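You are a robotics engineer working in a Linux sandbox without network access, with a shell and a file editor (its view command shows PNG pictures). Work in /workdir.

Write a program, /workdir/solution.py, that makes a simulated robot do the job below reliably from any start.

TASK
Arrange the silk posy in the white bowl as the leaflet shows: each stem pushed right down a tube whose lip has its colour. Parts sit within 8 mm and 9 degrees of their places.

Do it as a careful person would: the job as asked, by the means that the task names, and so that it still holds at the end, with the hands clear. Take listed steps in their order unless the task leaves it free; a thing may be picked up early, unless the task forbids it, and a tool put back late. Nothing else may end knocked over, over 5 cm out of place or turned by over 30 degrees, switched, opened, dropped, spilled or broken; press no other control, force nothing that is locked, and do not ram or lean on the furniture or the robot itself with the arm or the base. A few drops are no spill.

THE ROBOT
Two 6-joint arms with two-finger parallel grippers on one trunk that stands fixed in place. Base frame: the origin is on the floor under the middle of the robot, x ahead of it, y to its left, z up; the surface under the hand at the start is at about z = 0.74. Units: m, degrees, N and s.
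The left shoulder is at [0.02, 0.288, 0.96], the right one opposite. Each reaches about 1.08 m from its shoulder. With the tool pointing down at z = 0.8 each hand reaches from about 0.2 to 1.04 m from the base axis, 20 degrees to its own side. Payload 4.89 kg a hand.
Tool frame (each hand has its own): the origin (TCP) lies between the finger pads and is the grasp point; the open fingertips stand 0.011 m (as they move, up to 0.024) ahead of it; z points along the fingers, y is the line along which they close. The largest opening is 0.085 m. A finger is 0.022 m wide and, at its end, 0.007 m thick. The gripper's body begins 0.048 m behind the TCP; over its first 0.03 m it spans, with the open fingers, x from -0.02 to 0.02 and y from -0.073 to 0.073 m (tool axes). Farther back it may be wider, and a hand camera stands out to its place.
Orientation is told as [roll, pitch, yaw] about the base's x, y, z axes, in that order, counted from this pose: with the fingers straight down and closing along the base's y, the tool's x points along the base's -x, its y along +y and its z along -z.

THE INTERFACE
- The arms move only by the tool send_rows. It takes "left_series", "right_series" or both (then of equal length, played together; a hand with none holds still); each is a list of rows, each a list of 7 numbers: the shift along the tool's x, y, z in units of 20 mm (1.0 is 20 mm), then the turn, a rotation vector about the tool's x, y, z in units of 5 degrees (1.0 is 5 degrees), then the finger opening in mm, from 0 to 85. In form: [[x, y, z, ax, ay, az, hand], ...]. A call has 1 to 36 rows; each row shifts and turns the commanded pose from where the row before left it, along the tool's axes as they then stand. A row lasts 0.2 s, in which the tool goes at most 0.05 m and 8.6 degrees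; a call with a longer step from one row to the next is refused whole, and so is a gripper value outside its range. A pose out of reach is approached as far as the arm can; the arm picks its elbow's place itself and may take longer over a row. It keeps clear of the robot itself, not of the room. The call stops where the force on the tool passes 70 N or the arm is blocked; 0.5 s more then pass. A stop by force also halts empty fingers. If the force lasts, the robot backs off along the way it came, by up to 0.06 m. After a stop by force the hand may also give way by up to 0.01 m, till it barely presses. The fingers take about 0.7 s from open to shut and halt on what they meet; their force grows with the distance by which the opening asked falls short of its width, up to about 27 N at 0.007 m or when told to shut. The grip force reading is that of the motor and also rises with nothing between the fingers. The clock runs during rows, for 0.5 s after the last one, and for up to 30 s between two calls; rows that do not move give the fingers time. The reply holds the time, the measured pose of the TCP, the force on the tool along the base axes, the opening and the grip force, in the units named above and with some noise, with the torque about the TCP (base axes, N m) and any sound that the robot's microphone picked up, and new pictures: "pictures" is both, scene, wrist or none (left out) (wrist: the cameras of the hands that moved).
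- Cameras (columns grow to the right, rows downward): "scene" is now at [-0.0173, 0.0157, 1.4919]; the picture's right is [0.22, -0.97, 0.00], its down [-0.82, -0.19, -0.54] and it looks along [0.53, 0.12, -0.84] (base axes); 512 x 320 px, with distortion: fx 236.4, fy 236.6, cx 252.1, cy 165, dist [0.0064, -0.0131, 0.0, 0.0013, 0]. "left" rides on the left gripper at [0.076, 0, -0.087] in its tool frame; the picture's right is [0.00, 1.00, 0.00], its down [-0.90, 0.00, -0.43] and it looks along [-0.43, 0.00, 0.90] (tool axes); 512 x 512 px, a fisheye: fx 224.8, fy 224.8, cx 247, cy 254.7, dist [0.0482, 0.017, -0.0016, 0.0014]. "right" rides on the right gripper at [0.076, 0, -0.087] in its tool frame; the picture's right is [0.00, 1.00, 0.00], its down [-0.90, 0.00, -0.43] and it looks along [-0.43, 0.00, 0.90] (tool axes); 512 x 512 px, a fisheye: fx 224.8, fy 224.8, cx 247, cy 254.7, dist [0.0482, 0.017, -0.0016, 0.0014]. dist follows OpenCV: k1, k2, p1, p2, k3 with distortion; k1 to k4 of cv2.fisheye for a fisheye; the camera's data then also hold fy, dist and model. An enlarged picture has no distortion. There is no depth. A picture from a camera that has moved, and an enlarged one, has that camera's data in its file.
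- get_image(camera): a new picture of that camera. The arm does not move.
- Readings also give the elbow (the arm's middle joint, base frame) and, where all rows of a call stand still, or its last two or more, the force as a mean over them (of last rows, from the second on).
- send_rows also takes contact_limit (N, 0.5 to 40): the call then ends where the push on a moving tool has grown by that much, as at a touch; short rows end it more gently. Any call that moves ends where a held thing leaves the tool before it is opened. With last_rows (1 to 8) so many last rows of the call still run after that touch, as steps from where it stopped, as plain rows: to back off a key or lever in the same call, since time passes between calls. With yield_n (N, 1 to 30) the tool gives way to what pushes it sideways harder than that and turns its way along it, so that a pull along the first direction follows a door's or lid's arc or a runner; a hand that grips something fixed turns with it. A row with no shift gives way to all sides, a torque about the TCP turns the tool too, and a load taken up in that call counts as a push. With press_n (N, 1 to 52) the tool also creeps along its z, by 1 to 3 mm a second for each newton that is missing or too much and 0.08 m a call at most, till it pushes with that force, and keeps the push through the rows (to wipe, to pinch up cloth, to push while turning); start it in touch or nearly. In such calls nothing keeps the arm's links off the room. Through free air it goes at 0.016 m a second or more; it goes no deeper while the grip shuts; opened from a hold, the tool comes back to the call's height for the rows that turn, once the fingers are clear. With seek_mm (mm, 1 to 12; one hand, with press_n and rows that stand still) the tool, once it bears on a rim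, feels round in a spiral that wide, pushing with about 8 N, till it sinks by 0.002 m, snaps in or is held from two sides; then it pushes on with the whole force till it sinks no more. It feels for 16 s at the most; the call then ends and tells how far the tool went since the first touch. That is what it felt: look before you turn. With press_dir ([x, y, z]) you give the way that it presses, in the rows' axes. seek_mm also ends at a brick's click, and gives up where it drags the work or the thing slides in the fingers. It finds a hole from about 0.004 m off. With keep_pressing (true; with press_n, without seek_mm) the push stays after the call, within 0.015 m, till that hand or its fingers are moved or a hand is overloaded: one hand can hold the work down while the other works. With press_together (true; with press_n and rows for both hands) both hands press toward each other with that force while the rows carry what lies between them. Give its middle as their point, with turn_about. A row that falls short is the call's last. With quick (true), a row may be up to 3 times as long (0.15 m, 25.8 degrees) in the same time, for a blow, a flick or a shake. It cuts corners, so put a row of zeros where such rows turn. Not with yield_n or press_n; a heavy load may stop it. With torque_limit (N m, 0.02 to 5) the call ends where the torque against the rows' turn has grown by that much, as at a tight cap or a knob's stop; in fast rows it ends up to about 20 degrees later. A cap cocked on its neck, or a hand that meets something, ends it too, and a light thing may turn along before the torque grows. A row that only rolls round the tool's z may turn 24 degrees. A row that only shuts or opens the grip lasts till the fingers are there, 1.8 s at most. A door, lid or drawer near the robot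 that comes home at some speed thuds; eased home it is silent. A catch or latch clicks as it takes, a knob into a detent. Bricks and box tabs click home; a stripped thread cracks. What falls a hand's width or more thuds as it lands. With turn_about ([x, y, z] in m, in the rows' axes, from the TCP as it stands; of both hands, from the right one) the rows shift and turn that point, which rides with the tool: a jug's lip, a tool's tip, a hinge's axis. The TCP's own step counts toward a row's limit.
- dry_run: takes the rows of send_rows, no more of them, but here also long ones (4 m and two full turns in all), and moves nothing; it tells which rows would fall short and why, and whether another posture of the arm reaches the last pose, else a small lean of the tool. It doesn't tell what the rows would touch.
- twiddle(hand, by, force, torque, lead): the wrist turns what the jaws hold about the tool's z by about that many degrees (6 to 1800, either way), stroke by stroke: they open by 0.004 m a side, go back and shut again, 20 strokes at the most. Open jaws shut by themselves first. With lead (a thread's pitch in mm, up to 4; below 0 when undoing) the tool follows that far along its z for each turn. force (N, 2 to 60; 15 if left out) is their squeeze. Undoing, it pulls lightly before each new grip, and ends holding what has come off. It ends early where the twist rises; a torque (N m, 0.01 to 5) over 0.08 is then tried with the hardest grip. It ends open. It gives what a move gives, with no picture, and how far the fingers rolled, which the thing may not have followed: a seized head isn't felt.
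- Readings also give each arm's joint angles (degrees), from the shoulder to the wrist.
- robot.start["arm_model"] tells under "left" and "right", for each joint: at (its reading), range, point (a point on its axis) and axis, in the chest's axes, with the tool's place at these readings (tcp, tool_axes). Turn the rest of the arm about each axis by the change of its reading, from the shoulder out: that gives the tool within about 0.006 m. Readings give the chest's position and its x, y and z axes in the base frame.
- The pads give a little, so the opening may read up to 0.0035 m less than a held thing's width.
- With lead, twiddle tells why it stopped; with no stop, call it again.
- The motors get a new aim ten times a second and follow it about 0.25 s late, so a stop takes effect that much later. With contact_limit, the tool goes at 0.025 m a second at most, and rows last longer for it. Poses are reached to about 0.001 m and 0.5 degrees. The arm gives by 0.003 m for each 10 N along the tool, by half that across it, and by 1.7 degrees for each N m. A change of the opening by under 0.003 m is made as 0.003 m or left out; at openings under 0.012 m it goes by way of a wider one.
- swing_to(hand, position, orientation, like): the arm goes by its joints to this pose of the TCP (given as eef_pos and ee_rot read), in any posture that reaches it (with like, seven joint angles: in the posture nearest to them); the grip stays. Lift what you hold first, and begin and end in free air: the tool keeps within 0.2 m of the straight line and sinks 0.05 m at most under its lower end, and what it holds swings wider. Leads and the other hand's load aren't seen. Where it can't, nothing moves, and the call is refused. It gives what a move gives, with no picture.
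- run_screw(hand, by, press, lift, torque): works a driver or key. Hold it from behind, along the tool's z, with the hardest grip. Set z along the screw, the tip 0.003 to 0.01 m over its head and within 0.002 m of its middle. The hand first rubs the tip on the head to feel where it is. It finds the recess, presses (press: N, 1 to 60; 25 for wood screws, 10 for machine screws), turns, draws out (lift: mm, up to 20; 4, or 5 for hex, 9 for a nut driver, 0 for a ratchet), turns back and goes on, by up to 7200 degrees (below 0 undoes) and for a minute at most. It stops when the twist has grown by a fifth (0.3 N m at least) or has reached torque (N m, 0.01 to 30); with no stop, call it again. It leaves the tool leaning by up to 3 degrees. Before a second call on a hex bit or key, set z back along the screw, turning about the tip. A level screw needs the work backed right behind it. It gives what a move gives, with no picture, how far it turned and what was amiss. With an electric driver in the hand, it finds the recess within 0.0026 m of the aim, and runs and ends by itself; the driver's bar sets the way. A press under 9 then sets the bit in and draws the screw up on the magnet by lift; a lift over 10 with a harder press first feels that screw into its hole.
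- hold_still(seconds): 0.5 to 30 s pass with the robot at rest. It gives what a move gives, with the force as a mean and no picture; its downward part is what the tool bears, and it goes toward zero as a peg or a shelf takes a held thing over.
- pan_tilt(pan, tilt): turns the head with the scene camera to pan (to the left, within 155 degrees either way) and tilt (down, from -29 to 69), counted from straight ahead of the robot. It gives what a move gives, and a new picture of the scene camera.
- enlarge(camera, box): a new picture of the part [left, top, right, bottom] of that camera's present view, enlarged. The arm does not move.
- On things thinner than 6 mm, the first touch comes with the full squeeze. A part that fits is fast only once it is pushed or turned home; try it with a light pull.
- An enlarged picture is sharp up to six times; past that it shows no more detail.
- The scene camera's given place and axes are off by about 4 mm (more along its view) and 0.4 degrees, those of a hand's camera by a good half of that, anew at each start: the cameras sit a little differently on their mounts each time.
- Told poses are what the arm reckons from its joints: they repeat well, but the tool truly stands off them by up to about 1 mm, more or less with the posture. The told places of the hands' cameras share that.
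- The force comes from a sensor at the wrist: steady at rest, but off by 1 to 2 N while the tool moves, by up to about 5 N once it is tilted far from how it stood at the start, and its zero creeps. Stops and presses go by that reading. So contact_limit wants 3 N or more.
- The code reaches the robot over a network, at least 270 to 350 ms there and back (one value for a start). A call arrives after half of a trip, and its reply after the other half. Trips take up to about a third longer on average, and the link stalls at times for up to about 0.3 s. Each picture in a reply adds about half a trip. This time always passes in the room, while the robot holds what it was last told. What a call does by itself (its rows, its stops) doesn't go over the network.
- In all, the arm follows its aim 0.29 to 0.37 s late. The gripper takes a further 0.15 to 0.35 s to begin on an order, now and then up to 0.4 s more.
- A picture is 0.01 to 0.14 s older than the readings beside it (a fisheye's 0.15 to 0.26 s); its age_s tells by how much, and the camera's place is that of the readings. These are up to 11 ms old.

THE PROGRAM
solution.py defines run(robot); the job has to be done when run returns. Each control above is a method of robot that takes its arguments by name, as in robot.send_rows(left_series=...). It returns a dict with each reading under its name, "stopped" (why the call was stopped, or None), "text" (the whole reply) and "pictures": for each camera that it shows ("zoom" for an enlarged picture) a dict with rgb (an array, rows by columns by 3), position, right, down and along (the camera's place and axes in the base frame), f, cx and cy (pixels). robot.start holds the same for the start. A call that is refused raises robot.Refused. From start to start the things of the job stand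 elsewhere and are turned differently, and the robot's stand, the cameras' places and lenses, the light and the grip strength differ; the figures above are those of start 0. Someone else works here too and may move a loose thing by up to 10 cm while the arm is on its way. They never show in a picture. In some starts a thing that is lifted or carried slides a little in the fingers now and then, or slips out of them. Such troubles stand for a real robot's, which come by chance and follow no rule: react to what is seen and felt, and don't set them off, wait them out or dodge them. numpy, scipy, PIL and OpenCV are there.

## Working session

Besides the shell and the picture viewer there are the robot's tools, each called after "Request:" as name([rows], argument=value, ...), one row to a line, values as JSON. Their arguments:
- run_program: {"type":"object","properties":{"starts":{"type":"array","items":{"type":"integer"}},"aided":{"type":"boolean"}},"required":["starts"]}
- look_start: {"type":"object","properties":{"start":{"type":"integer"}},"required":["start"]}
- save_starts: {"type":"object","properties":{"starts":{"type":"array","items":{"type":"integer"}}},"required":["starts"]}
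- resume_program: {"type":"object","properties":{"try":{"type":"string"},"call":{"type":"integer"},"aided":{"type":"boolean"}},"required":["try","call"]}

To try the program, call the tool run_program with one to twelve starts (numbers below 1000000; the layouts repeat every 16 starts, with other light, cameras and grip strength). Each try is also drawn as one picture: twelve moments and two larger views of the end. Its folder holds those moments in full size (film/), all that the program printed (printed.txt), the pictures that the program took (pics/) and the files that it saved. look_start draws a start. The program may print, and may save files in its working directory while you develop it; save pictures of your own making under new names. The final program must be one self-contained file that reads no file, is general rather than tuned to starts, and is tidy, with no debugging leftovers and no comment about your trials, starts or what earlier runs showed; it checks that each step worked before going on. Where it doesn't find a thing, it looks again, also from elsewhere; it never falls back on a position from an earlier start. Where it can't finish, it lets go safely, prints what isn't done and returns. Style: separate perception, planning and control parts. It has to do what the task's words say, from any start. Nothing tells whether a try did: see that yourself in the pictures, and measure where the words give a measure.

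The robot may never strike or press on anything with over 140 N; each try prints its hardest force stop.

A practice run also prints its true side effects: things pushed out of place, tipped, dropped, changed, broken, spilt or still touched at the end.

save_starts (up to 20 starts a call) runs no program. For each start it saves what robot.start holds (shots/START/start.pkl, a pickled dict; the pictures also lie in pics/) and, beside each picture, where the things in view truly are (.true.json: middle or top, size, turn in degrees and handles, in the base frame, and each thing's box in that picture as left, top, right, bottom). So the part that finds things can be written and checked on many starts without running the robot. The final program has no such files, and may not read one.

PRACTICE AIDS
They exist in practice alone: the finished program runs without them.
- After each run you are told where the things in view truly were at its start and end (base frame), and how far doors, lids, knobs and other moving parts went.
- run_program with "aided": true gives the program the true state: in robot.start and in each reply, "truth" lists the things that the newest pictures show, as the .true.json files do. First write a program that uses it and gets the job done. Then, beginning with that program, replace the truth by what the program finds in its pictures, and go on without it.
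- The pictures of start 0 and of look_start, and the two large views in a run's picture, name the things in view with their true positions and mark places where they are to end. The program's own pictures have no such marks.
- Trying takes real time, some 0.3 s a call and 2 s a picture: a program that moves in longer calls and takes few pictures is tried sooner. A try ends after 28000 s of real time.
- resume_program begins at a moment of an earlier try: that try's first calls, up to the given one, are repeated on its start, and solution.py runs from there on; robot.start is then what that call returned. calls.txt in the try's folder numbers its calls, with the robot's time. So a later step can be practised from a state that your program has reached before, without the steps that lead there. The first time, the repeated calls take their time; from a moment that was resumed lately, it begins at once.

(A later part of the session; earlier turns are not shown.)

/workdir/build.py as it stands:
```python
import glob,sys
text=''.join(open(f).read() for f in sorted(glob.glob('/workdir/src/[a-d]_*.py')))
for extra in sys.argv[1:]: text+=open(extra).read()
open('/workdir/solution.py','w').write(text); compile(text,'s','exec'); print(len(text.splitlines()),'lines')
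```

Request:
run_program(starts=[5,4], aided=true)

```text
start 5: the program ran to its end; ended at 1868 s after 822 calls; force stops 0; side effects: none; picture: runs/009_start5/film.png
truly, at the start (base frame, m): posy bowl middle [0.553, 0.174, 0.779], turned -90.0 degrees; leaf sprig middle [0.417, 0.241, 0.75], turned -21.0 degrees; leaf sprig middle [0.387, -0.023, 0.748], turned 81.0 degrees; leaf sprig middle [0.509, 0.323, 0.75], turned 71.0 degrees; leaf sprig middle [0.65, 0.028, 0.75], turned -9.0 degrees; lavender stem middle [0.441, 0.394, 0.808], turned -90.0 degrees; lavender stem middle [0.442, -0.195, 0.808], turned 0.0 degrees; lavender stem middle [0.513, 0.544, 0.808], turned 90.0 degrees; lavender stem middle [0.512, -0.047, 0.808], turned 180.0 degrees; cream rose middle [0.627, 0.337, 0.751], turned 9.0 degrees; cream rose middle [0.703, 0.01, 0.751], turned 2.0 degrees; cream rose middle [0.665, 0.458, 0.751], turned -35.0 degrees; cream rose middle [0.384, -0.182, 0.752], turned -16.0 degrees; pink rose middle [0.42, 0.339, 0.752], turned -144.0 degrees; pink rose middle [0.454, 0.042, 0.751], turned -92.0 degrees; pink rose middle [0.53, 0.667, 0.751], turned 142.0 degrees
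truly, at the end (base frame, m): posy bowl middle [0.553, 0.174, 0.779], turned -90.0 degrees; leaf sprig middle [0.473, 0.171, 0.837], turned -68.0 degrees; leaf sprig middle [0.539, 0.074, 0.754], turned 139.0 degrees; leaf sprig middle [0.636, 0.173, 0.835], turned -9.0 degrees; leaf sprig middle [0.551, 0.254, 0.837], turned -149.0 degrees; lavender stem middle [0.617, 0.238, 0.834], turned 37.0 degrees; lavender stem middle [0.489, 0.109, 0.834], turned -82.0 degrees; lavender stem middle [0.488, 0.237, 0.834], turned -128.0 degrees; lavender stem middle [0.617, 0.11, 0.834], turned -20.0 degrees; cream rose middle [0.595, 0.132, 0.844], turned -12.0 degrees; cream rose middle [0.595, 0.216, 0.844], turned -164.0 degrees; cream rose middle [0.511, 0.131, 0.844], turned 136.0 degrees; cream rose middle [0.51, 0.215, 0.844], turned -36.0 degrees; pink rose middle [0.553, 0.134, 0.856], turned -92.0 degrees; pink rose middle [0.513, 0.174, 0.856], turned -50.0 degrees; pink rose middle [0.592, 0.173, 0.856], turned 34.0 degrees
[193] Looking again: the leaf sprig does not go into its tube.
[272] Looking again: the left hand has not got the leaf sprig.
[569] Looking again: the right hand has not reached its goal: None.
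filled 17 t 1867.4 real 1678 cpu 78

start 4: the program ran to its end; ended at 2703 s after 1168 calls; force stops 0; side effects: ps red0 is still touched; picture: runs/009_start4/film.png
truly, at the start (base frame, m): posy bowl middle [0.596, 0.117, 0.779], turned -132.0 degrees; leaf sprig middle [0.376, 0.441, 0.75], turned -11.0 degrees; leaf sprig middle [0.517, -0.327, 0.75], turned 73.0 degrees; leaf sprig middle [0.382, 0.332, 0.75], turned -13.0 degrees; leaf sprig middle [0.381, 0.071, 0.75], turned 77.0 degrees; lavender stem middle [0.441, 0.344, 0.808], turned -90.0 degrees; lavender stem middle [0.442, -0.245, 0.808], turned 0.0 degrees; lavender stem middle [0.513, 0.494, 0.808], turned 90.0 degrees; lavender stem middle [0.512, -0.097, 0.808], turned 180.0 degrees; cream rose middle [0.398, 0.173, 0.751], turned 82.0 degrees; cream rose middle [0.423, -0.012, 0.751], turned 2.0 degrees; cream rose middle [0.629, 0.301, 0.752], turned 88.0 degrees; cream rose middle [0.392, -0.285, 0.752], turned -178.0 degrees; pink rose middle [0.624, 0.542, 0.751], turned 33.0 degrees; pink rose middle [0.372, -0.103, 0.752], turned 1.0 degrees; pink rose middle [0.532, 0.592, 0.752], turned -128.0 degrees
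truly, at the end (base frame, m): posy bowl middle [0.596, 0.117, 0.779], turned -132.0 degrees; leaf sprig middle [0.539, 0.055, 0.835], turned -141.0 degrees; leaf sprig middle [0.655, 0.064, 0.838], turned 129.0 degrees; leaf sprig middle [0.534, 0.173, 0.835], turned 129.0 degrees; leaf sprig middle [0.651, 0.179, 0.835], turned 58.0 degrees; lavender stem middle [0.591, 0.207, 0.834], turned 70.0 degrees; lavender stem middle [0.601, 0.026, 0.834], turned 10.0 degrees; lavender stem middle [0.687, 0.121, 0.834], turned -7.0 degrees; lavender stem middle [0.505, 0.112, 0.834], turned -130.0 degrees; cream rose middle [0.655, 0.12, 0.844], turned 22.0 degrees; cream rose middle [0.592, 0.176, 0.844], turned -79.0 degrees; cream rose middle [0.599, 0.057, 0.844], turned -104.0 degrees; cream rose middle [0.536, 0.113, 0.844], turned 16.0 degrees; pink rose middle [0.625, 0.09, 0.856], turned 5.0 degrees; pink rose middle [0.622, 0.146, 0.856], turned -176.0 degrees; pink rose middle [0.566, 0.143, 0.856], turned -70.0 degrees
[95] Looking again: the left hand has not reached its goal: None.
[172] Looking again: the left hand has not got the leaf sprig.
[252] Looking again: the right hand has not reached its goal: None.
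[279] Looking again: the right hand has not reached its goal: None.
[306] Looking again: the right hand has not reached its goal: None.
[333] Looking again: the right hand has not reached its goal: None.
[334] Looking again: the right hand has not reached its goal: None.
[443] Looking again: the right hand has not got the lavender stem.
[577] Looking again: the lavender stem does not go into its tube.
[928] Looking again: the right hand has not reached its goal: None.
[1121] Looking again: the right hand has not reached its goal: None.
[1166] Looking again: the right hand has not reached its goal: None.
filled 16 t 2702.9 real 2348 cpu 130
```

```bash
cd /workdir; cut -c1-210 runs/009_start5/dev.txt | sed 's/np.float64//g; s/np.int64//g' | head -150
```

```text
[  43   79.7]   bowl ([-0.4, -0.4], (-0.1)) [0, 6, 16, 16, 0, 0, 0, 4, 16, 17, 0, 0]
[  43   79.7] STOCK [0.5521 0.1732 0.012 ] blocks 2 leaf 0.74 leaf 0.71 leaf 0.66 leaf 0.65 lave 0.53 lave 0.53 lave 0.53 lave 0.50 crea 0.69 crea 0.67 crea 0.59 crea 0.57 pink 0.71 pink 0.68 pink 0.66 pink 0.6
[  49   97.6]   stem leaf sprig [0.541 0.311 0.763] score 0.80 dtip [-0.8, 1.3, -3.5] dhead [-0.5, 1.4, -5.0] z [2.3, 17.7] truth-me [1.4, 2.6, -2.2] along 0.3
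[  49   97.6] GRIP left leaf sprig [0.54  0.312 0.758] pl 50.9 sl 82.0 side 0.0 at [-0.9, 0.0, 18.4] score 0.65 gap 0.02 cost 0.5 tilt 1
[  52  104.7]   feel left left 0.7 [-0.3, 0.0, -0.2] 0.0203
[  53  106.7]   got 0.0043
[  54  109.4]   feel left left 0.4 [-0.2, 0.0, -0.8] 0.0043
[  59  121.1]   held score 0.75 dtip [-0.3, 0.1, -0.2] dhead [-0.2, -0.2, -0.5] truth-me [1.6, -1.8, -1.6] along 0.3
[  59  121.1]   hold left pl 51.6 sl 82.5 side 0.3 at [-0.8, -0.3, 18.4] score 0.75 gap 0.0043
[  59  121.1] GRIP right leaf sprig [0.439 0.36  0.969] pl 93.4 sl 38.0 side 0.0 at [1.0, -0.0, 11.2] score 0.75 gap 0.057999999999999996 cost 0.0 tilt 48
[  62  128.5]   feel right left 0.5 [-1.0, -0.2, 0.4] 0.058
[  63  130.4]   got 0.0368
[  68  137.4]   held score 0.81 dtip [2.7, 8.5, 17.4] dhead [-2.6, -2.9, 0.1] truth-me [2.4, -0.8, -2.0] along -0.4
[  68  137.4]   hold right pl 91.1 sl 39.1 side -12.7 at [2.4, -1.4, 10.4] score 0.81 gap 0.0368
[  69  142.6] INSERT right (0, (195))
[  72  147.6]   bowl ([-0.0, -0.2], (0.1)) [17]
[  74  154.3]   feel right left 1.0 [-0.3, 0.4, 0.3] 0.0339
[  75  157.1]    stop: stopped in row 10 (right hand): the force on the tool changed by as much as was asked; the [-0.6, 0.0, 0.2] [0.7, 0.4, 1.0]
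[  75  157.1]   feel right left 5.5 [0.7, 0.4, 1.0] 0.0339
[  78  161.7]   inserted True 1
[  85  173.9]   stem leaf sprig [ 0.645 -0.007  0.759] score 0.83 dtip [1.2, 1.4, -1.6] dhead [0.8, 1.1, -4.3] z [2.3, 14.4] truth-me [2.4, 0.5, -0.1] along -0.6
[  85  173.9]   stem cream rose [ 0.705 -0.039  0.762] score 0.87 dtip [1.5, 0.2, -2.6] dhead [1.2, -0.2, -5.2] z [2.3, 17.1] truth-me [-0.4, 1.6, 0.4] along -1.6
[  85  173.9] GRIP right leaf sprig [ 0.645 -0.006  0.754] pl 51.2 sl 82.0 side -0.0 at [-1.2, -0.0, 20.3] score 0.66 gap 0.02 cost 0.9 tilt 1
[  88  181.9]   feel right left 0.4 [0.1, 0.0, 0.3] 0.02
[  89  183.8]   got 0.0043
[  90  186.5]   feel right left 0.3 [-0.5, 0.2, -0.8] 0.0043
[  95  200.5]   held score 0.81 dtip [-0.4, -1.7, 0.0] dhead [-0.0, -2.9, 1.4] truth-me [-1.3, 0.6, 0.5] along 0.8
[  95  200.5]   hold right pl 52.6 sl 81.2 side 0.5 at [-1.1, 1.2, 19.0] score 0.81 gap 0.0043
[  95  200.5] GRIP left leaf sprig [ 0.52  -0.123  0.911] pl 93.4 sl 38.0 side -0.0 at [1.0, -0.0, 11.2] score 0.81 gap 0.057999999999999996 cost 0.0 tilt 41
[  98  207.9]   feel left left 0.9 [1.3, -0.9, -0.2] 0.0583
[  99  210.0]   got 0.0377
[ 104  216.9]   held score 0.57 dtip [-17.0, 8.6, 10.7] dhead [3.5, 11.7, 3.1] truth-me [10.8, -13.1, 7.6] along -3.5
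[ 104  216.9]   hold left pl 82.1 sl 51.2 side -1.8 at [-1.0, 4.2, 13.0] score 0.57 gap 0.0377
[ 105  222.9] INSERT left (1, (180))
[ 110  230.8]   bowl ([1.0, 0.4], (-0.2)) [16]
[ 112  236.9]    stop: stopped in row 17 (left hand): the force on the tool changed by as much as was asked; the  [-0.2, -0.9, 1.4] [0.0, 0.5, 0.1]
[ 112  236.9]   feel left left 5.9 [-0.2, -0.9, 1.4] 0.0287
[ 114  241.6]   inserted False 1
[ 120  252.7]   held score 0.80 dtip [38.4, -15.0, 21.6] dhead [3.3, -7.6, -1.9] truth-me [-1.5, 0.3, -0.6] along 0.5
[ 120  252.7]   hold left pl 90.2 sl 43.2 side 23.1 at [-2.6, -2.6, 13.0] score 0.80 gap 0.0287
[ 121  258.7] INSERT left (1, (155))
[ 125  265.2]   bowl ([-0.2, -0.2], (0.0)) [17]
[ 127  272.0]    stop: stopped in row 19 (left hand): the force on the tool changed by as much as was asked; the  [1.4, -0.8, -0.5] [0.0, 0.4, 0.2]
[ 127  272.0]   feel left left 1.3 [1.4, -0.8, -0.5] 0.0287
[ 128  275.2]    stop: stopped in row 12 (left hand): the force on the tool changed by as much as was asked; the  [-0.1, 1.2, 0.2] [0.1, 0.3, 0.2]
[ 128  275.2]   feel left left 4.6 [-0.1, 1.2, 0.2] 0.0287
[ 131  279.6]   inserted True 2
[ 138  294.5]   stem leaf sprig [ 0.418 -0.012  0.756] score 0.86 dtip [-0.6, -1.7, -2.5] dhead [-1.4, -1.7, 1.8] z [-0.8, 18.0] truth-me [1.8, 1.8, -3.3] along 1.6
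[ 138  294.5] GRIP right leaf sprig [ 0.417 -0.013  0.758] pl 51.2 sl 82.0 side -0.0 at [-1.2, -0.0, 20.3] score 0.71 gap 0.02 cost 0.9 tilt 3
[ 141  303.3]   feel right left 0.6 [0.1, 0.1, 0.6] 0.02
[ 142  305.5]   got 0.0043
[ 143  308.2]   feel right left 0.7 [-0.2, 0.2, -0.3] 0.0043
[ 148  319.3]   held score 0.78 dtip [-0.9, 0.9, 0.8] dhead [-0.7, 1.3, 0.4] truth-me [-2.1, 1.4, -0.7] along 0.6
[ 148  319.3]   hold right pl 49.7 sl 82.1 side -0.1 at [-1.3, 0.4, 21.6] score 0.78 gap 0.0043
[ 148  319.3] GRIP left leaf sprig [ 0.52  -0.118  0.911] pl 93.4 sl 38.0 side -0.0 at [1.0, -0.0, 11.2] score 0.78 gap 0.057999999999999996 cost 0.0 tilt 30
[ 151  326.9]   feel left left 0.8 [1.2, -0.2, -0.8] 0.0583
[ 152  329.4]   got 0.0371
[ 157  335.7]   held score 0.84 dtip [-1.3, 0.9, 0.1] dhead [1.2, -1.1, 2.4] truth-me [-1.2, 1.6, -2.3] along -0.3
[ 157  335.7]   hold left pl 93.1 sl 38.0 side -2.3 at [1.6, -2.1, 10.9] score 0.84 gap 0.0371
[ 158  341.7] INSERT left (2, (195))
[ 161  350.6]   bowl ([-0.2, 1.2], (-0.0)) [17]
[ 163  357.2]   feel left left 1.7 [-0.7, 1.3, 0.0] 0.0371
[ 165  362.1]   inserted False 2
[ 170  376.4]   held score 0.81 dtip [-1.5, -2.3, 1.1] dhead [-2.4, -0.5, -1.2] truth-me [-0.4, -1.0, 2.5] along 0.8
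[ 170  376.4]   hold left pl 94.2 sl 39.4 side -3.5 at [-0.3, -1.4, 12.4] score 0.81 gap 0.0371
[ 171  381.6] INSERT left (2, (190))
[ 175  393.5]   bowl ([0.1, -0.1], (0.2)) [17]
[ 177  400.1]   feel left left 1.7 [-0.1, 1.7, 0.5] 0.0371
[ 179  404.9]   inserted False 2
[ 184  419.4]   held score 0.84 dtip [-0.2, -1.2, 0.2] dhead [0.8, -0.8, -0.3] truth-me [-0.2, -0.2, 3.1] along 1.8
[ 184  419.4]   hold left pl 95.0 sl 39.0 side -4.2 at [0.4, -1.6, 11.9] score 0.84 gap 0.0371
[ 185  424.5] INSERT left (2, (190))
[ 189  436.4]   bowl ([0.0, -0.1], (0.0)) [17]
[ 191  442.8]   feel left left 1.9 [0.3, 0.2, -0.2] 0.0368
[ 193  447.6]   inserted False 2
[ 193  447.6] PRINT Looking again: the leaf sprig does not go into its tube.
[ 193  447.6] PUT DOWN left
[ 196  463.8]   feel left left 0.9 [-0.2, 0.2, -0.3] 0.0368
[ 223  505.4]   bowl ([-0.3, -0.5], (0.2)) [0, 6, 16, 17, 0, 0, 0, 4, 16, 17, 0, 0]
[ 223  505.4] STOCK [0.5521 0.1729 0.3266] blocks 2 leaf 0.74 leaf 0.69 lave 0.53 lave 0.53 lave 0.52 lave 0.50 crea 0.70 crea 0.69 crea 0.59 crea 0.58 pink 0.71 pink 0.68 pink 0.67 pink 0.63 red  0.59
[ 229  521.7]   stem leaf sprig [ 0.721 -0.139  0.754] score 0.81 dtip [1.4, -2.6, -3.1] dhead [-0.5, -3.5, 3.1] z [2.3, 16.9] truth-me [-2.1, 0.8, -1.7] along 0.7
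[ 229  521.7] GRIP right leaf sprig [ 0.721 -0.142  0.757] pl 50.9 sl 82.0 side 0.0 at [-0.9, 0.0, 18.4] score 0.69 gap 0.02 cost 0.5 tilt 1
[ 232  532.7]   feel right left 1.0 [-0.3, -0.4, 0.7] 0.02
[ 233  534.8]   got 0.0043
[ 234  537.5]   feel right left 0.6 [-0.4, 0.0, 0.0] 0.0043
[ 239  547.6]   held score 0.77 dtip [0.4, 0.1, -0.0] dhead [-1.3, -0.1, 0.2] truth-me [-1.6, 1.3, -0.4] along 0.7
[ 239  547.6]   hold right pl 50.1 sl 82.5 side 1.1 at [-0.8, 1.1, 18.3] score 0.77 gap 0.0043
[ 239  547.6] GRIP left leaf sprig [ 0.519 -0.18   0.909] pl 93.4 sl 38.0 side -0.0 at [1.0, -0.0, 11.2] score 0.77 gap 0.057999999999999996 cost 0.0 tilt 48
[ 242  555.1]   feel left left 0.4 [1.3, -0.7, -0.2] 0.058
[ 243  557.6]   got 0.0377
[ 248  564.2]   held score 0.60 dtip [-18.6, 6.3, 13.2] dhead [-1.1, 12.4, 3.3] truth-me [7.5, -12.1, 6.5] along -5.2
[ 248  564.2]   hold left pl 81.6 sl 50.1 side 2.8 at [2.1, 4.7, 9.9] score 0.60 gap 0.0377
[ 249  569.9] INSERT left (3, (180))
[ 254  578.7]   bowl ([0.1, 1.1], (-0.0)) [14]
[ 256  585.7]   feel left left 1.1 [0.5, -1.3, 2.2] 0.0299
[ 257  587.8]    stop: stopped in row 6 (left hand): the force on the tool changed by as much as was asked; the c [0.8, -0.2, -0.5] [-0.3, 0.3, 0.4]
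[ 257  587.8]   feel left left 6.9 [0.8, -0.2, -0.5] 0.0296
[ 260  592.5]   inserted True 3
[ 266  602.0]   stem leaf sprig [0.404 0.207 0.761] score 0.85 dtip [0.5, 3.4, -1.1] dhead [0.8, 2.8, -3.8] z [2.3, 16.9] truth-me [2.9, -1.3, -1.7] along 0.1
[ 266  602.0] GRIP left leaf sprig [0.405 0.21  0.757] pl 49.4 sl 94.0 side 0.0 at [0.6, -0.0, 20.5] score 0.74 gap 0.02 cost 1.1 tilt 13
[ 269  610.0]   feel left left 0.9 [0.5, -0.2, 0.1] 0.02
[ 272  615.9] PRINT Looking again: the left hand has not got the leaf sprig.
[ 297  652.1]   bowl ([-0.1, -0.1], (-0.1)) [0, 6, 16, 16, 0, 0, 0, 3, 16, 17, 0, 0]
[ 297  652.1] STOCK [0.552  0.1731 0.265 ] blocks 2 leaf 0.73 lave 0.53 lave 0.53 lave 0.52 lave 0.50 crea 0.68 crea 0.67 crea 0.59 crea 0.57 pink 0.71 pink 0.67 pink 0.67 pink 0.63 red  0.59
[ 304  673.5]   stem leaf sprig [0.387 0.134 0.76 ] score 0.86 dtip [0.4, 2.2, -3.3] dhead [0.6, 2.1, -3.8] z [2.3, 16.3] truth-me [2.6, -1.0, -1.3] along 0.1
[ 304  673.5] GRIP left leaf sprig [0.388 0.136 0.756] pl 51.2 sl 82.0 side -0.0 at [-1.2, -0.0, 20.3] score 0.73 gap 0.02 cost 1.3 tilt 10
[ 307  681.1]   feel left left 1.0 [0.7, -0.6, -0.5] 0.0197
[ 308  683.0]   got 0.0043
[ 309  685.7]   feel left left 1.2 [0.2, -0.5, -0.7] 0.0043
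[ 314  695.8]   held score 0.77 dtip [0.1, -2.7, 0.7] dhead [-0.2, -2.0, 1.5] truth-me [1.8, 0.2, -1.3] along -1.0
[ 314  695.8]   hold left pl 48.8 sl 81.1 side 0.1 at [-1.5, 0.3, 21.6] score 0.77 gap 0.0043
[ 314  695.8] GRIP right leaf sprig [ 0.44  -0.061  0.911] pl 93.4 sl 38.0 side -0.0 at [1.0, 0.0, 11.2] score 0.77 gap 0.057999999999999996 cost 0.0 tilt 42
[ 317  703.1]   feel right left 0.9 [-0.8, -1.5, 0.9] 0.0583
[ 318  705.8]   got 0.0377
[ 323  711.9]   held score 0.80 dtip [-1.0, 0.9, -0.5] dhead [-1.1, 0.8, -0.5] truth-me [2.7, -0.6, -0.9] along -0.2
[ 323  711.9]   hold right pl 95.3 sl 38.1 side -0.1 at [0.5, -0.6, 11.6] score 0.80 gap 0.0377
[ 324  717.4] INSERT right (2, (180))
[ 328  729.4]   bowl ([0.9, -0.2], (0.1)) [16]
[ 330  736.0]   feel right left 0.6 [-0.6, 0.7, 0.3] 0.0377
[ 331  738.6]    stop: stopped in row 9 (right hand): the force on the tool changed by as much as was asked; the  [0.3, -0.9, 0.1] [-0.6, 0.7, 0.5]
[ 331  738.6]   feel right left 5.4 [-0.6, 0.7, 0.5] 0.0377
[ 334  743.3]   inserted True 4
[ 343  766.7]   stem lavender stem [0.44  0.391 0.843] score 0.68 dtip [2.0, 3.7, -0.6] dhead [0.2, 2.0, -0.6] z [7.4, 102.4] truth-me [0.7, 0.1, 1.1] along 1.1
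[ 343  766.7] GRIP left lavender stem [0.44  0.393 0.842] pl 93.4 sl 38.0 side -0.0 at [1.0, -0.0, 11.2] score 0.52 gap 0.035 cost 1.3 tilt 36
[ 346  775.7]   feel left left 1.2 [0.9, 0.5, -0.8] 0.0351
[ 347  777.8]   got 0.0151
[ 348  780.5]   feel left left 0.5 [0.1, 0.0, -0.8] 0.0151
[ 354  794.6]   held score 0.84 dtip [-0.4, 0.6, 1.2] dhead [-1.3, 0.3, 1.6] truth-me [1.2, -0.1, -1.0] along -0.8
[ 354  794.6]   hold left pl 92.0 sl 37.4 side 0.1 at [3.2, -0.1, 9.5] score 0.84 gap 0.0151
[ 355  800.2] INSERT left (4, (180))
[ 360  808.2]   bowl ([-0.3, 0.1], (-0.1)) [16]
[ 362  814.8]   feel left left 0.6 [0.5, -1.1, 0.4] 0.0151
[ 363  817.3]    stop: stopped in row 8 (left hand): the force on the tool changed by as much as was asked; the c [0.0, 0.0, -0.2] [-0.1, 0.0, 0.3]
[ 363  817.3]   feel left left 5.8 [0.0, 0.0, -0.2] 0.0151
[ 366  822.0]   inserted True 5
[ 372  834.4]   stem lavender stem [0.513 0.545 0.841] score 0.68 dtip [-3.8, 3.2, 1.2] dhead [0.9, 0.4, 1.1] z [7.6, 102.4] truth-me [1.5, -1.7, 1.0] along 1.1
[ 372  834.4] GRIP left lavender stem [0.514 0.545 0.842] pl 93.4 sl 38.0 side -0.0 at [1.0, -0.0, 11.2] score 0.50 gap 0.035 cost 1.2 tilt 35
[ 375  845.4]   feel left left 1.1 [0.7, -0.8, -0.1] 0.0351
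[ 376  847.5]   got 0.0151
[ 377  850.2]   feel left left 0.7 [1.0, -0.6, -0.9] 0.0151
[ 382  864.0]   held score 0.83 dtip [-4.6, 2.1, -1.6] dhead [-0.5, 0.2, 0.6] truth-me [0.7, -0.4, -0.2] along -0.4
[ 382  864.0]   hold left pl 92.3 sl 34.8 side 0.2 at [1.5, 0.5, 11.0] score 0.83 gap 0.0151
[ 383  870.4] INSERT left (5, (180))
[ 386  874.5]   bowl ([0.3, 0.7], (0.0)) [16]
[ 388  881.0]   feel left left 0.9 [-0.2, -0.5, -1.1] 0.0151
[ 389  883.8]    stop: stopped in row 10 (left hand): the force on the tool changed by as much as was asked; the  [-0.5, -0.6, -1.0] [0.1, 0.4, 0.3]
[ 389  883.8]   feel left left 4.7 [-0.5, -0.6, -1.0] 0.0151
[ 392  888.4]   inserted True 6
[ 399  906.5]   stem lavender stem [ 0.51  -0.046  0.843] score 0.72 dtip [2.0, -2.6, 0.0] dhead [0.8, -2.0, -0.0] z [8.0, 103.0] truth-me [-0.0, 0.8, 0.5] along 0.5
[ 399  906.5] GRIP right lavender stem [ 0.511 -0.048  0.843] pl 93.4 sl 38.0 side -0.0 at [1.0, -0.0, 11.2] score 0.53 gap 0.035 cost 1.3 tilt 37
```

View /workdir/runs/009_start5/film.png

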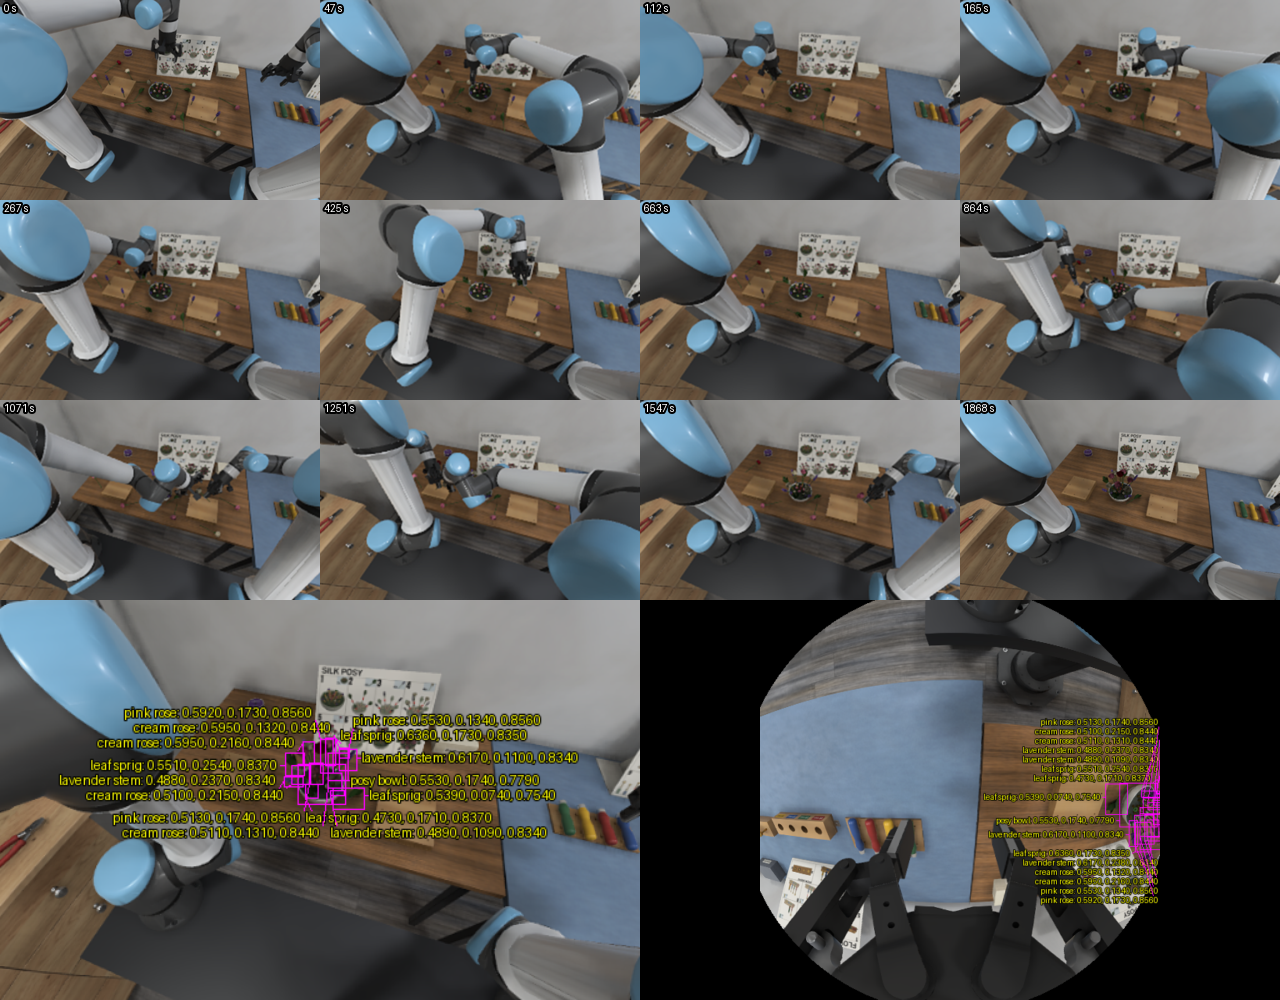

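```bash
cd /workdir && wc -l src/*.py hook.py build.py dev.py mock.py && cat src/a_common.py
```

```text
  236 src/a_common.py
  505 src/b_vision.py
  493 src/c_planning.py
  354 src/d_control.py
   59 hook.py
    4 build.py
   49 dev.py
   33 mock.py
 1733 total
"""Arranges the silk posy in the white bowl, in the order of the leaflet.

Perception finds the bowl, the blocks, the leaflet and the stems in pictures of
the two hand cameras. Planning chooses grips, a hand-over and paths that keep
clear of all these. Control moves the arms and checks every step.

Lengths are in metres and angles in degrees, in the robot's base frame.
"""
from dataclasses import dataclass, field, replace
from functools import cache
from itertools import product

import cv2
import numpy as np
from scipy import ndimage
from scipy.optimize import least_squares
from scipy.spatial.transform import Rotation

# =============================================================================
# Geometry, and the shapes of the things
# =============================================================================

X, Y, UP = np.eye(3)
TABLE = 0.74
RANDOM = np.random.default_rng(0)


def length(v):
    return np.linalg.norm(v, axis=-1)


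def dot(a, b):
    return np.sum(a * b, axis=-1)


def unit(v):
    v = np.asarray(v, float)
    return v / np.maximum(length(v), 1e-9)[..., None]


def heading(degrees):
    """The level unit vector at that bearing."""
    a = np.radians(degrees)
    return np.stack([np.cos(a), np.sin(a), np.zeros_like(a)], -1)


def turn(axis, degrees):
    return Rotation.from_rotvec(unit(axis) * np.radians(degrees)).as_matrix()


def frame(z, x):
    """The rotation with the given z axis whose x axis is nearest to x."""
    z = unit(z)
    y = unit(np.cross(z, x))
    return np.stack(np.broadcast_arrays(np.cross(y, z), y, z), -1)


def angle_between(a, b):
    return np.degrees(np.arccos(np.clip(dot(unit(a), unit(b)), -1, 1)))


def grid(*ranges):
    """All combinations of the given values, along the last axis."""
    return np.stack(np.meshgrid(*ranges, indexing="ij"), -1)


def pose(axes, place):
    """A pose is a 4 by 4 matrix. Most functions here also take whole stacks of them."""
    result = np.zeros(np.broadcast_shapes(np.shape(axes)[:-2], np.shape(place)[:-1]) + (4, 4))
    result[..., :3, :3], result[..., :3, 3], result[..., 3, 3] = axes, place, 1
    return result


def carried(poses, points):
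    """Points that are given in the poses' own axes, in the base frame."""
    return points @ np.swapaxes(poses[..., :3, :3], -1, -2) + poses[..., None, :3, 3]


def within(poses, points):
    """Points of the base frame, in the poses' own axes."""
    return (points - poses[..., None, :3, 3]) @ poses[..., :3, :3]


def shifted(poses, shift):
    return pose(poses[..., :3, :3], poses[..., :3, 3] + shift)


def backed(poses, distance):
    """The tool's poses drawn back along its fingers."""
    return shifted(poses, -distance * poses[..., :3, 2])


def tilt(poses):
    return angle_between(poses[..., :3, 2], -UP)


def box_distance(points, low, high):
    outside = np.maximum(low - points, points - high)
    return length(np.maximum(outside, 0)) + np.minimum(outside.max(-1), 0)


def hand_boxes(gap):
    """The lowest and highest corners of boxes round the hand's parts, in the tool's axes."""
    h = gap * 500
    finger = np.array([[[-11, h, 18.5], [11, h + 7, 24.5]],
                       [[-11, h, -12.5], [11, h + 12.5, 18.5]],
                       [[-15, h - 1, -31], [15, h + 30, -11.5]]])
    body = [[[-22, -h - 45, -48], [22, h + 45, -31]],
            [[-24, -73, -95], [24, 73, -48]],
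            [[-42, -42, -135], [42, 42, -90]],
            [[30, -20, -125], [100, 20, -75]],
            [[-61, -21, -126], [-28, 21, -75]]]
    return np.concatenate([finger, np.sort(finger * [1, -1, 1], 1), body]) / 1000


@dataclass(frozen=True)
class Kind:
    """A kind of stem. Places along it count from the tip of its stick."""
    name: str
    count: int
    length: float
    bare: float      # length of the bare stick
    head: float      # place of the middle of the head
    width: float     # of the head
    colour: str      # of the head
    lip: str         # colour of the lips of its tubes
    ring: tuple      # those lips in the bowl: radius, height, outward lean, bearing
    slant: float     # between the stem and the fingers that hold its head


LEAF = Kind("leaf sprig", 4, 0.122, 0.063, 0.095, 0.036, "green", "lime", (0.062, 0.8118, 36, 0), 38)
LAVENDER = Kind("lavender stem", 4, 0.119, 0.068, 0.095, 0.015, "purple", "purple", (0.0714, 0.8117, 36, 45), 38)
CREAM = Kind("cream rose", 4, 0.125, 0.083, 0.111, 0.040, "cream", "cream", (0.0447, 0.8154, 24, 45), 28)
PINK = Kind("pink rose", 4, 0.145, 0.103, 0.131, 0.040, "pink", "pink", (0.026, 0.8169, 15.5, 0), 20)
RED = Kind("red rose", 1, 0.162, 0.118, 0.147, 0.044, "red", "red", (0.0, 0.8179, 0, 0), 12)
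KINDS = (LEAF, LAVENDER, CREAM, PINK, RED)  # in the order of the leaflet
TUBES = [(kind, 90 * i) for kind in KINDS for i in range(kind.count)]

STICK_RADIUS = 0.0023
TUBE_DEPTH = 0.030
LIP_RADIUS, LIP_HEIGHT = 0.0076, 0.0045
BOWL_RADIUS, BOWL_RIM = 0.081, 0.791
BLOCK_HALF, BLOCK_TOP, HOLE_BOTTOM = 0.091, 0.7745, 0.748
LEAFLET_WIDTH, LEAFLET_TOP = 0.427, 1.005
LEAFLET_FACE = unit([-0.866, 0, 0.5])  # the normal of its slanted front, in its own axes


@dataclass(eq=False)
class Stem:
    kind: Kind
    tip: np.ndarray
    axis: np.ndarray  # from the tip to the head
    score: float = 1.0

    def at(self, place):
        return self.tip + np.multiply.outer(place, self.axis)

    @property
    def head(self):
        return self.at(self.kind.head)

    @property
    def is_upright(self):
        return self.axis[2] > 0.9

    def moved(self, by):
        """The stem after the motion that a pose stands for."""
        return replace(self, tip=carried(by, self.tip[None])[0], axis=by[:3, :3] @ self.axis)

    def spheres(self):
        """Centres and radii of spheres that fill the stem's shape."""
        kind = self.kind
        if kind is LEAF:
            head = [(0.070, 0.007), (0.082, 0.014), (0.095, 0.018), (0.106, 0.017)]
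        elif kind is LAVENDER:
            head = [(place, 0.0078) for place in np.linspace(0.077, 0.112, 6)]
        else:
            head = [(kind.bare + 0.004, 0.004), (kind.bare + 0.011, 0.008), (kind.head - 0.002, kind.width / 2)]
        places, radii = np.array([(place, STICK_RADIUS) for place in np.arange(0.002, kind.bare, 0.004)] + head).T
        return self.at(places), radii


def spheres_of(stems):
    parts = [stem.spheres() for stem in stems] + [(np.zeros((0, 3)), np.zeros(0))]
    return tuple(np.concatenate(part) for part in zip(*parts))


@dataclass
class Placed:
    """Where a thing stands on the table, and how it is turned."""
    x: float
    y: float
    yaw: float

    @property
    def centre(self):
        return np.array([self.x, self.y, TABLE])

    def local(self, points):
        return (points - self.centre) @ turn(UP, self.yaw)


class Bowl(Placed):
    def tube(self, index):
        """The middle of the top of a tube's lip, and the tube's upward axis."""
        kind, step = TUBES[index]
        radius, height, lean, bearing = kind.ring
        out, lean = heading(self.yaw + bearing + step), np.radians(lean)
        return self.centre + out * radius + UP * (height - TABLE), out * np.sin(lean) + UP * np.cos(lean)

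    def seated(self, index):
        """The stem as it stands when it is right down that tube."""
        lip, axis = self.tube(index)
        return Stem(TUBES[index][0], lip - axis * TUBE_DEPTH, axis)


@dataclass
class Scene:
    """All that is known about the table."""
    bowl: Bowl = None
    leaflet: Placed = None  # the middle of its lower front edge
    blocks: list = field(default_factory=list)
    loose: list = field(default_factory=list)  # stems that are not yet in the bowl
    filled: set = field(default_factory=set)   # tubes that hold their stem
    table: np.ndarray = None                   # the cells of the table top
    clutter: np.ndarray = None                 # places where other things stand on it

    def posy(self, tubes=()):
        """The stems in the bowl, once those tubes are filled as well."""
        return [self.bowl.seated(index) for index in sorted(self.filled.union(tubes))]

    def free_tubes(self, kind):
        return [index for index, tube in enumerate(TUBES) if tube[0] is kind and index not in self.filled]

    def next_kind(self):
        return next((kind for kind in KINDS if self.free_tubes(kind)), None)
```

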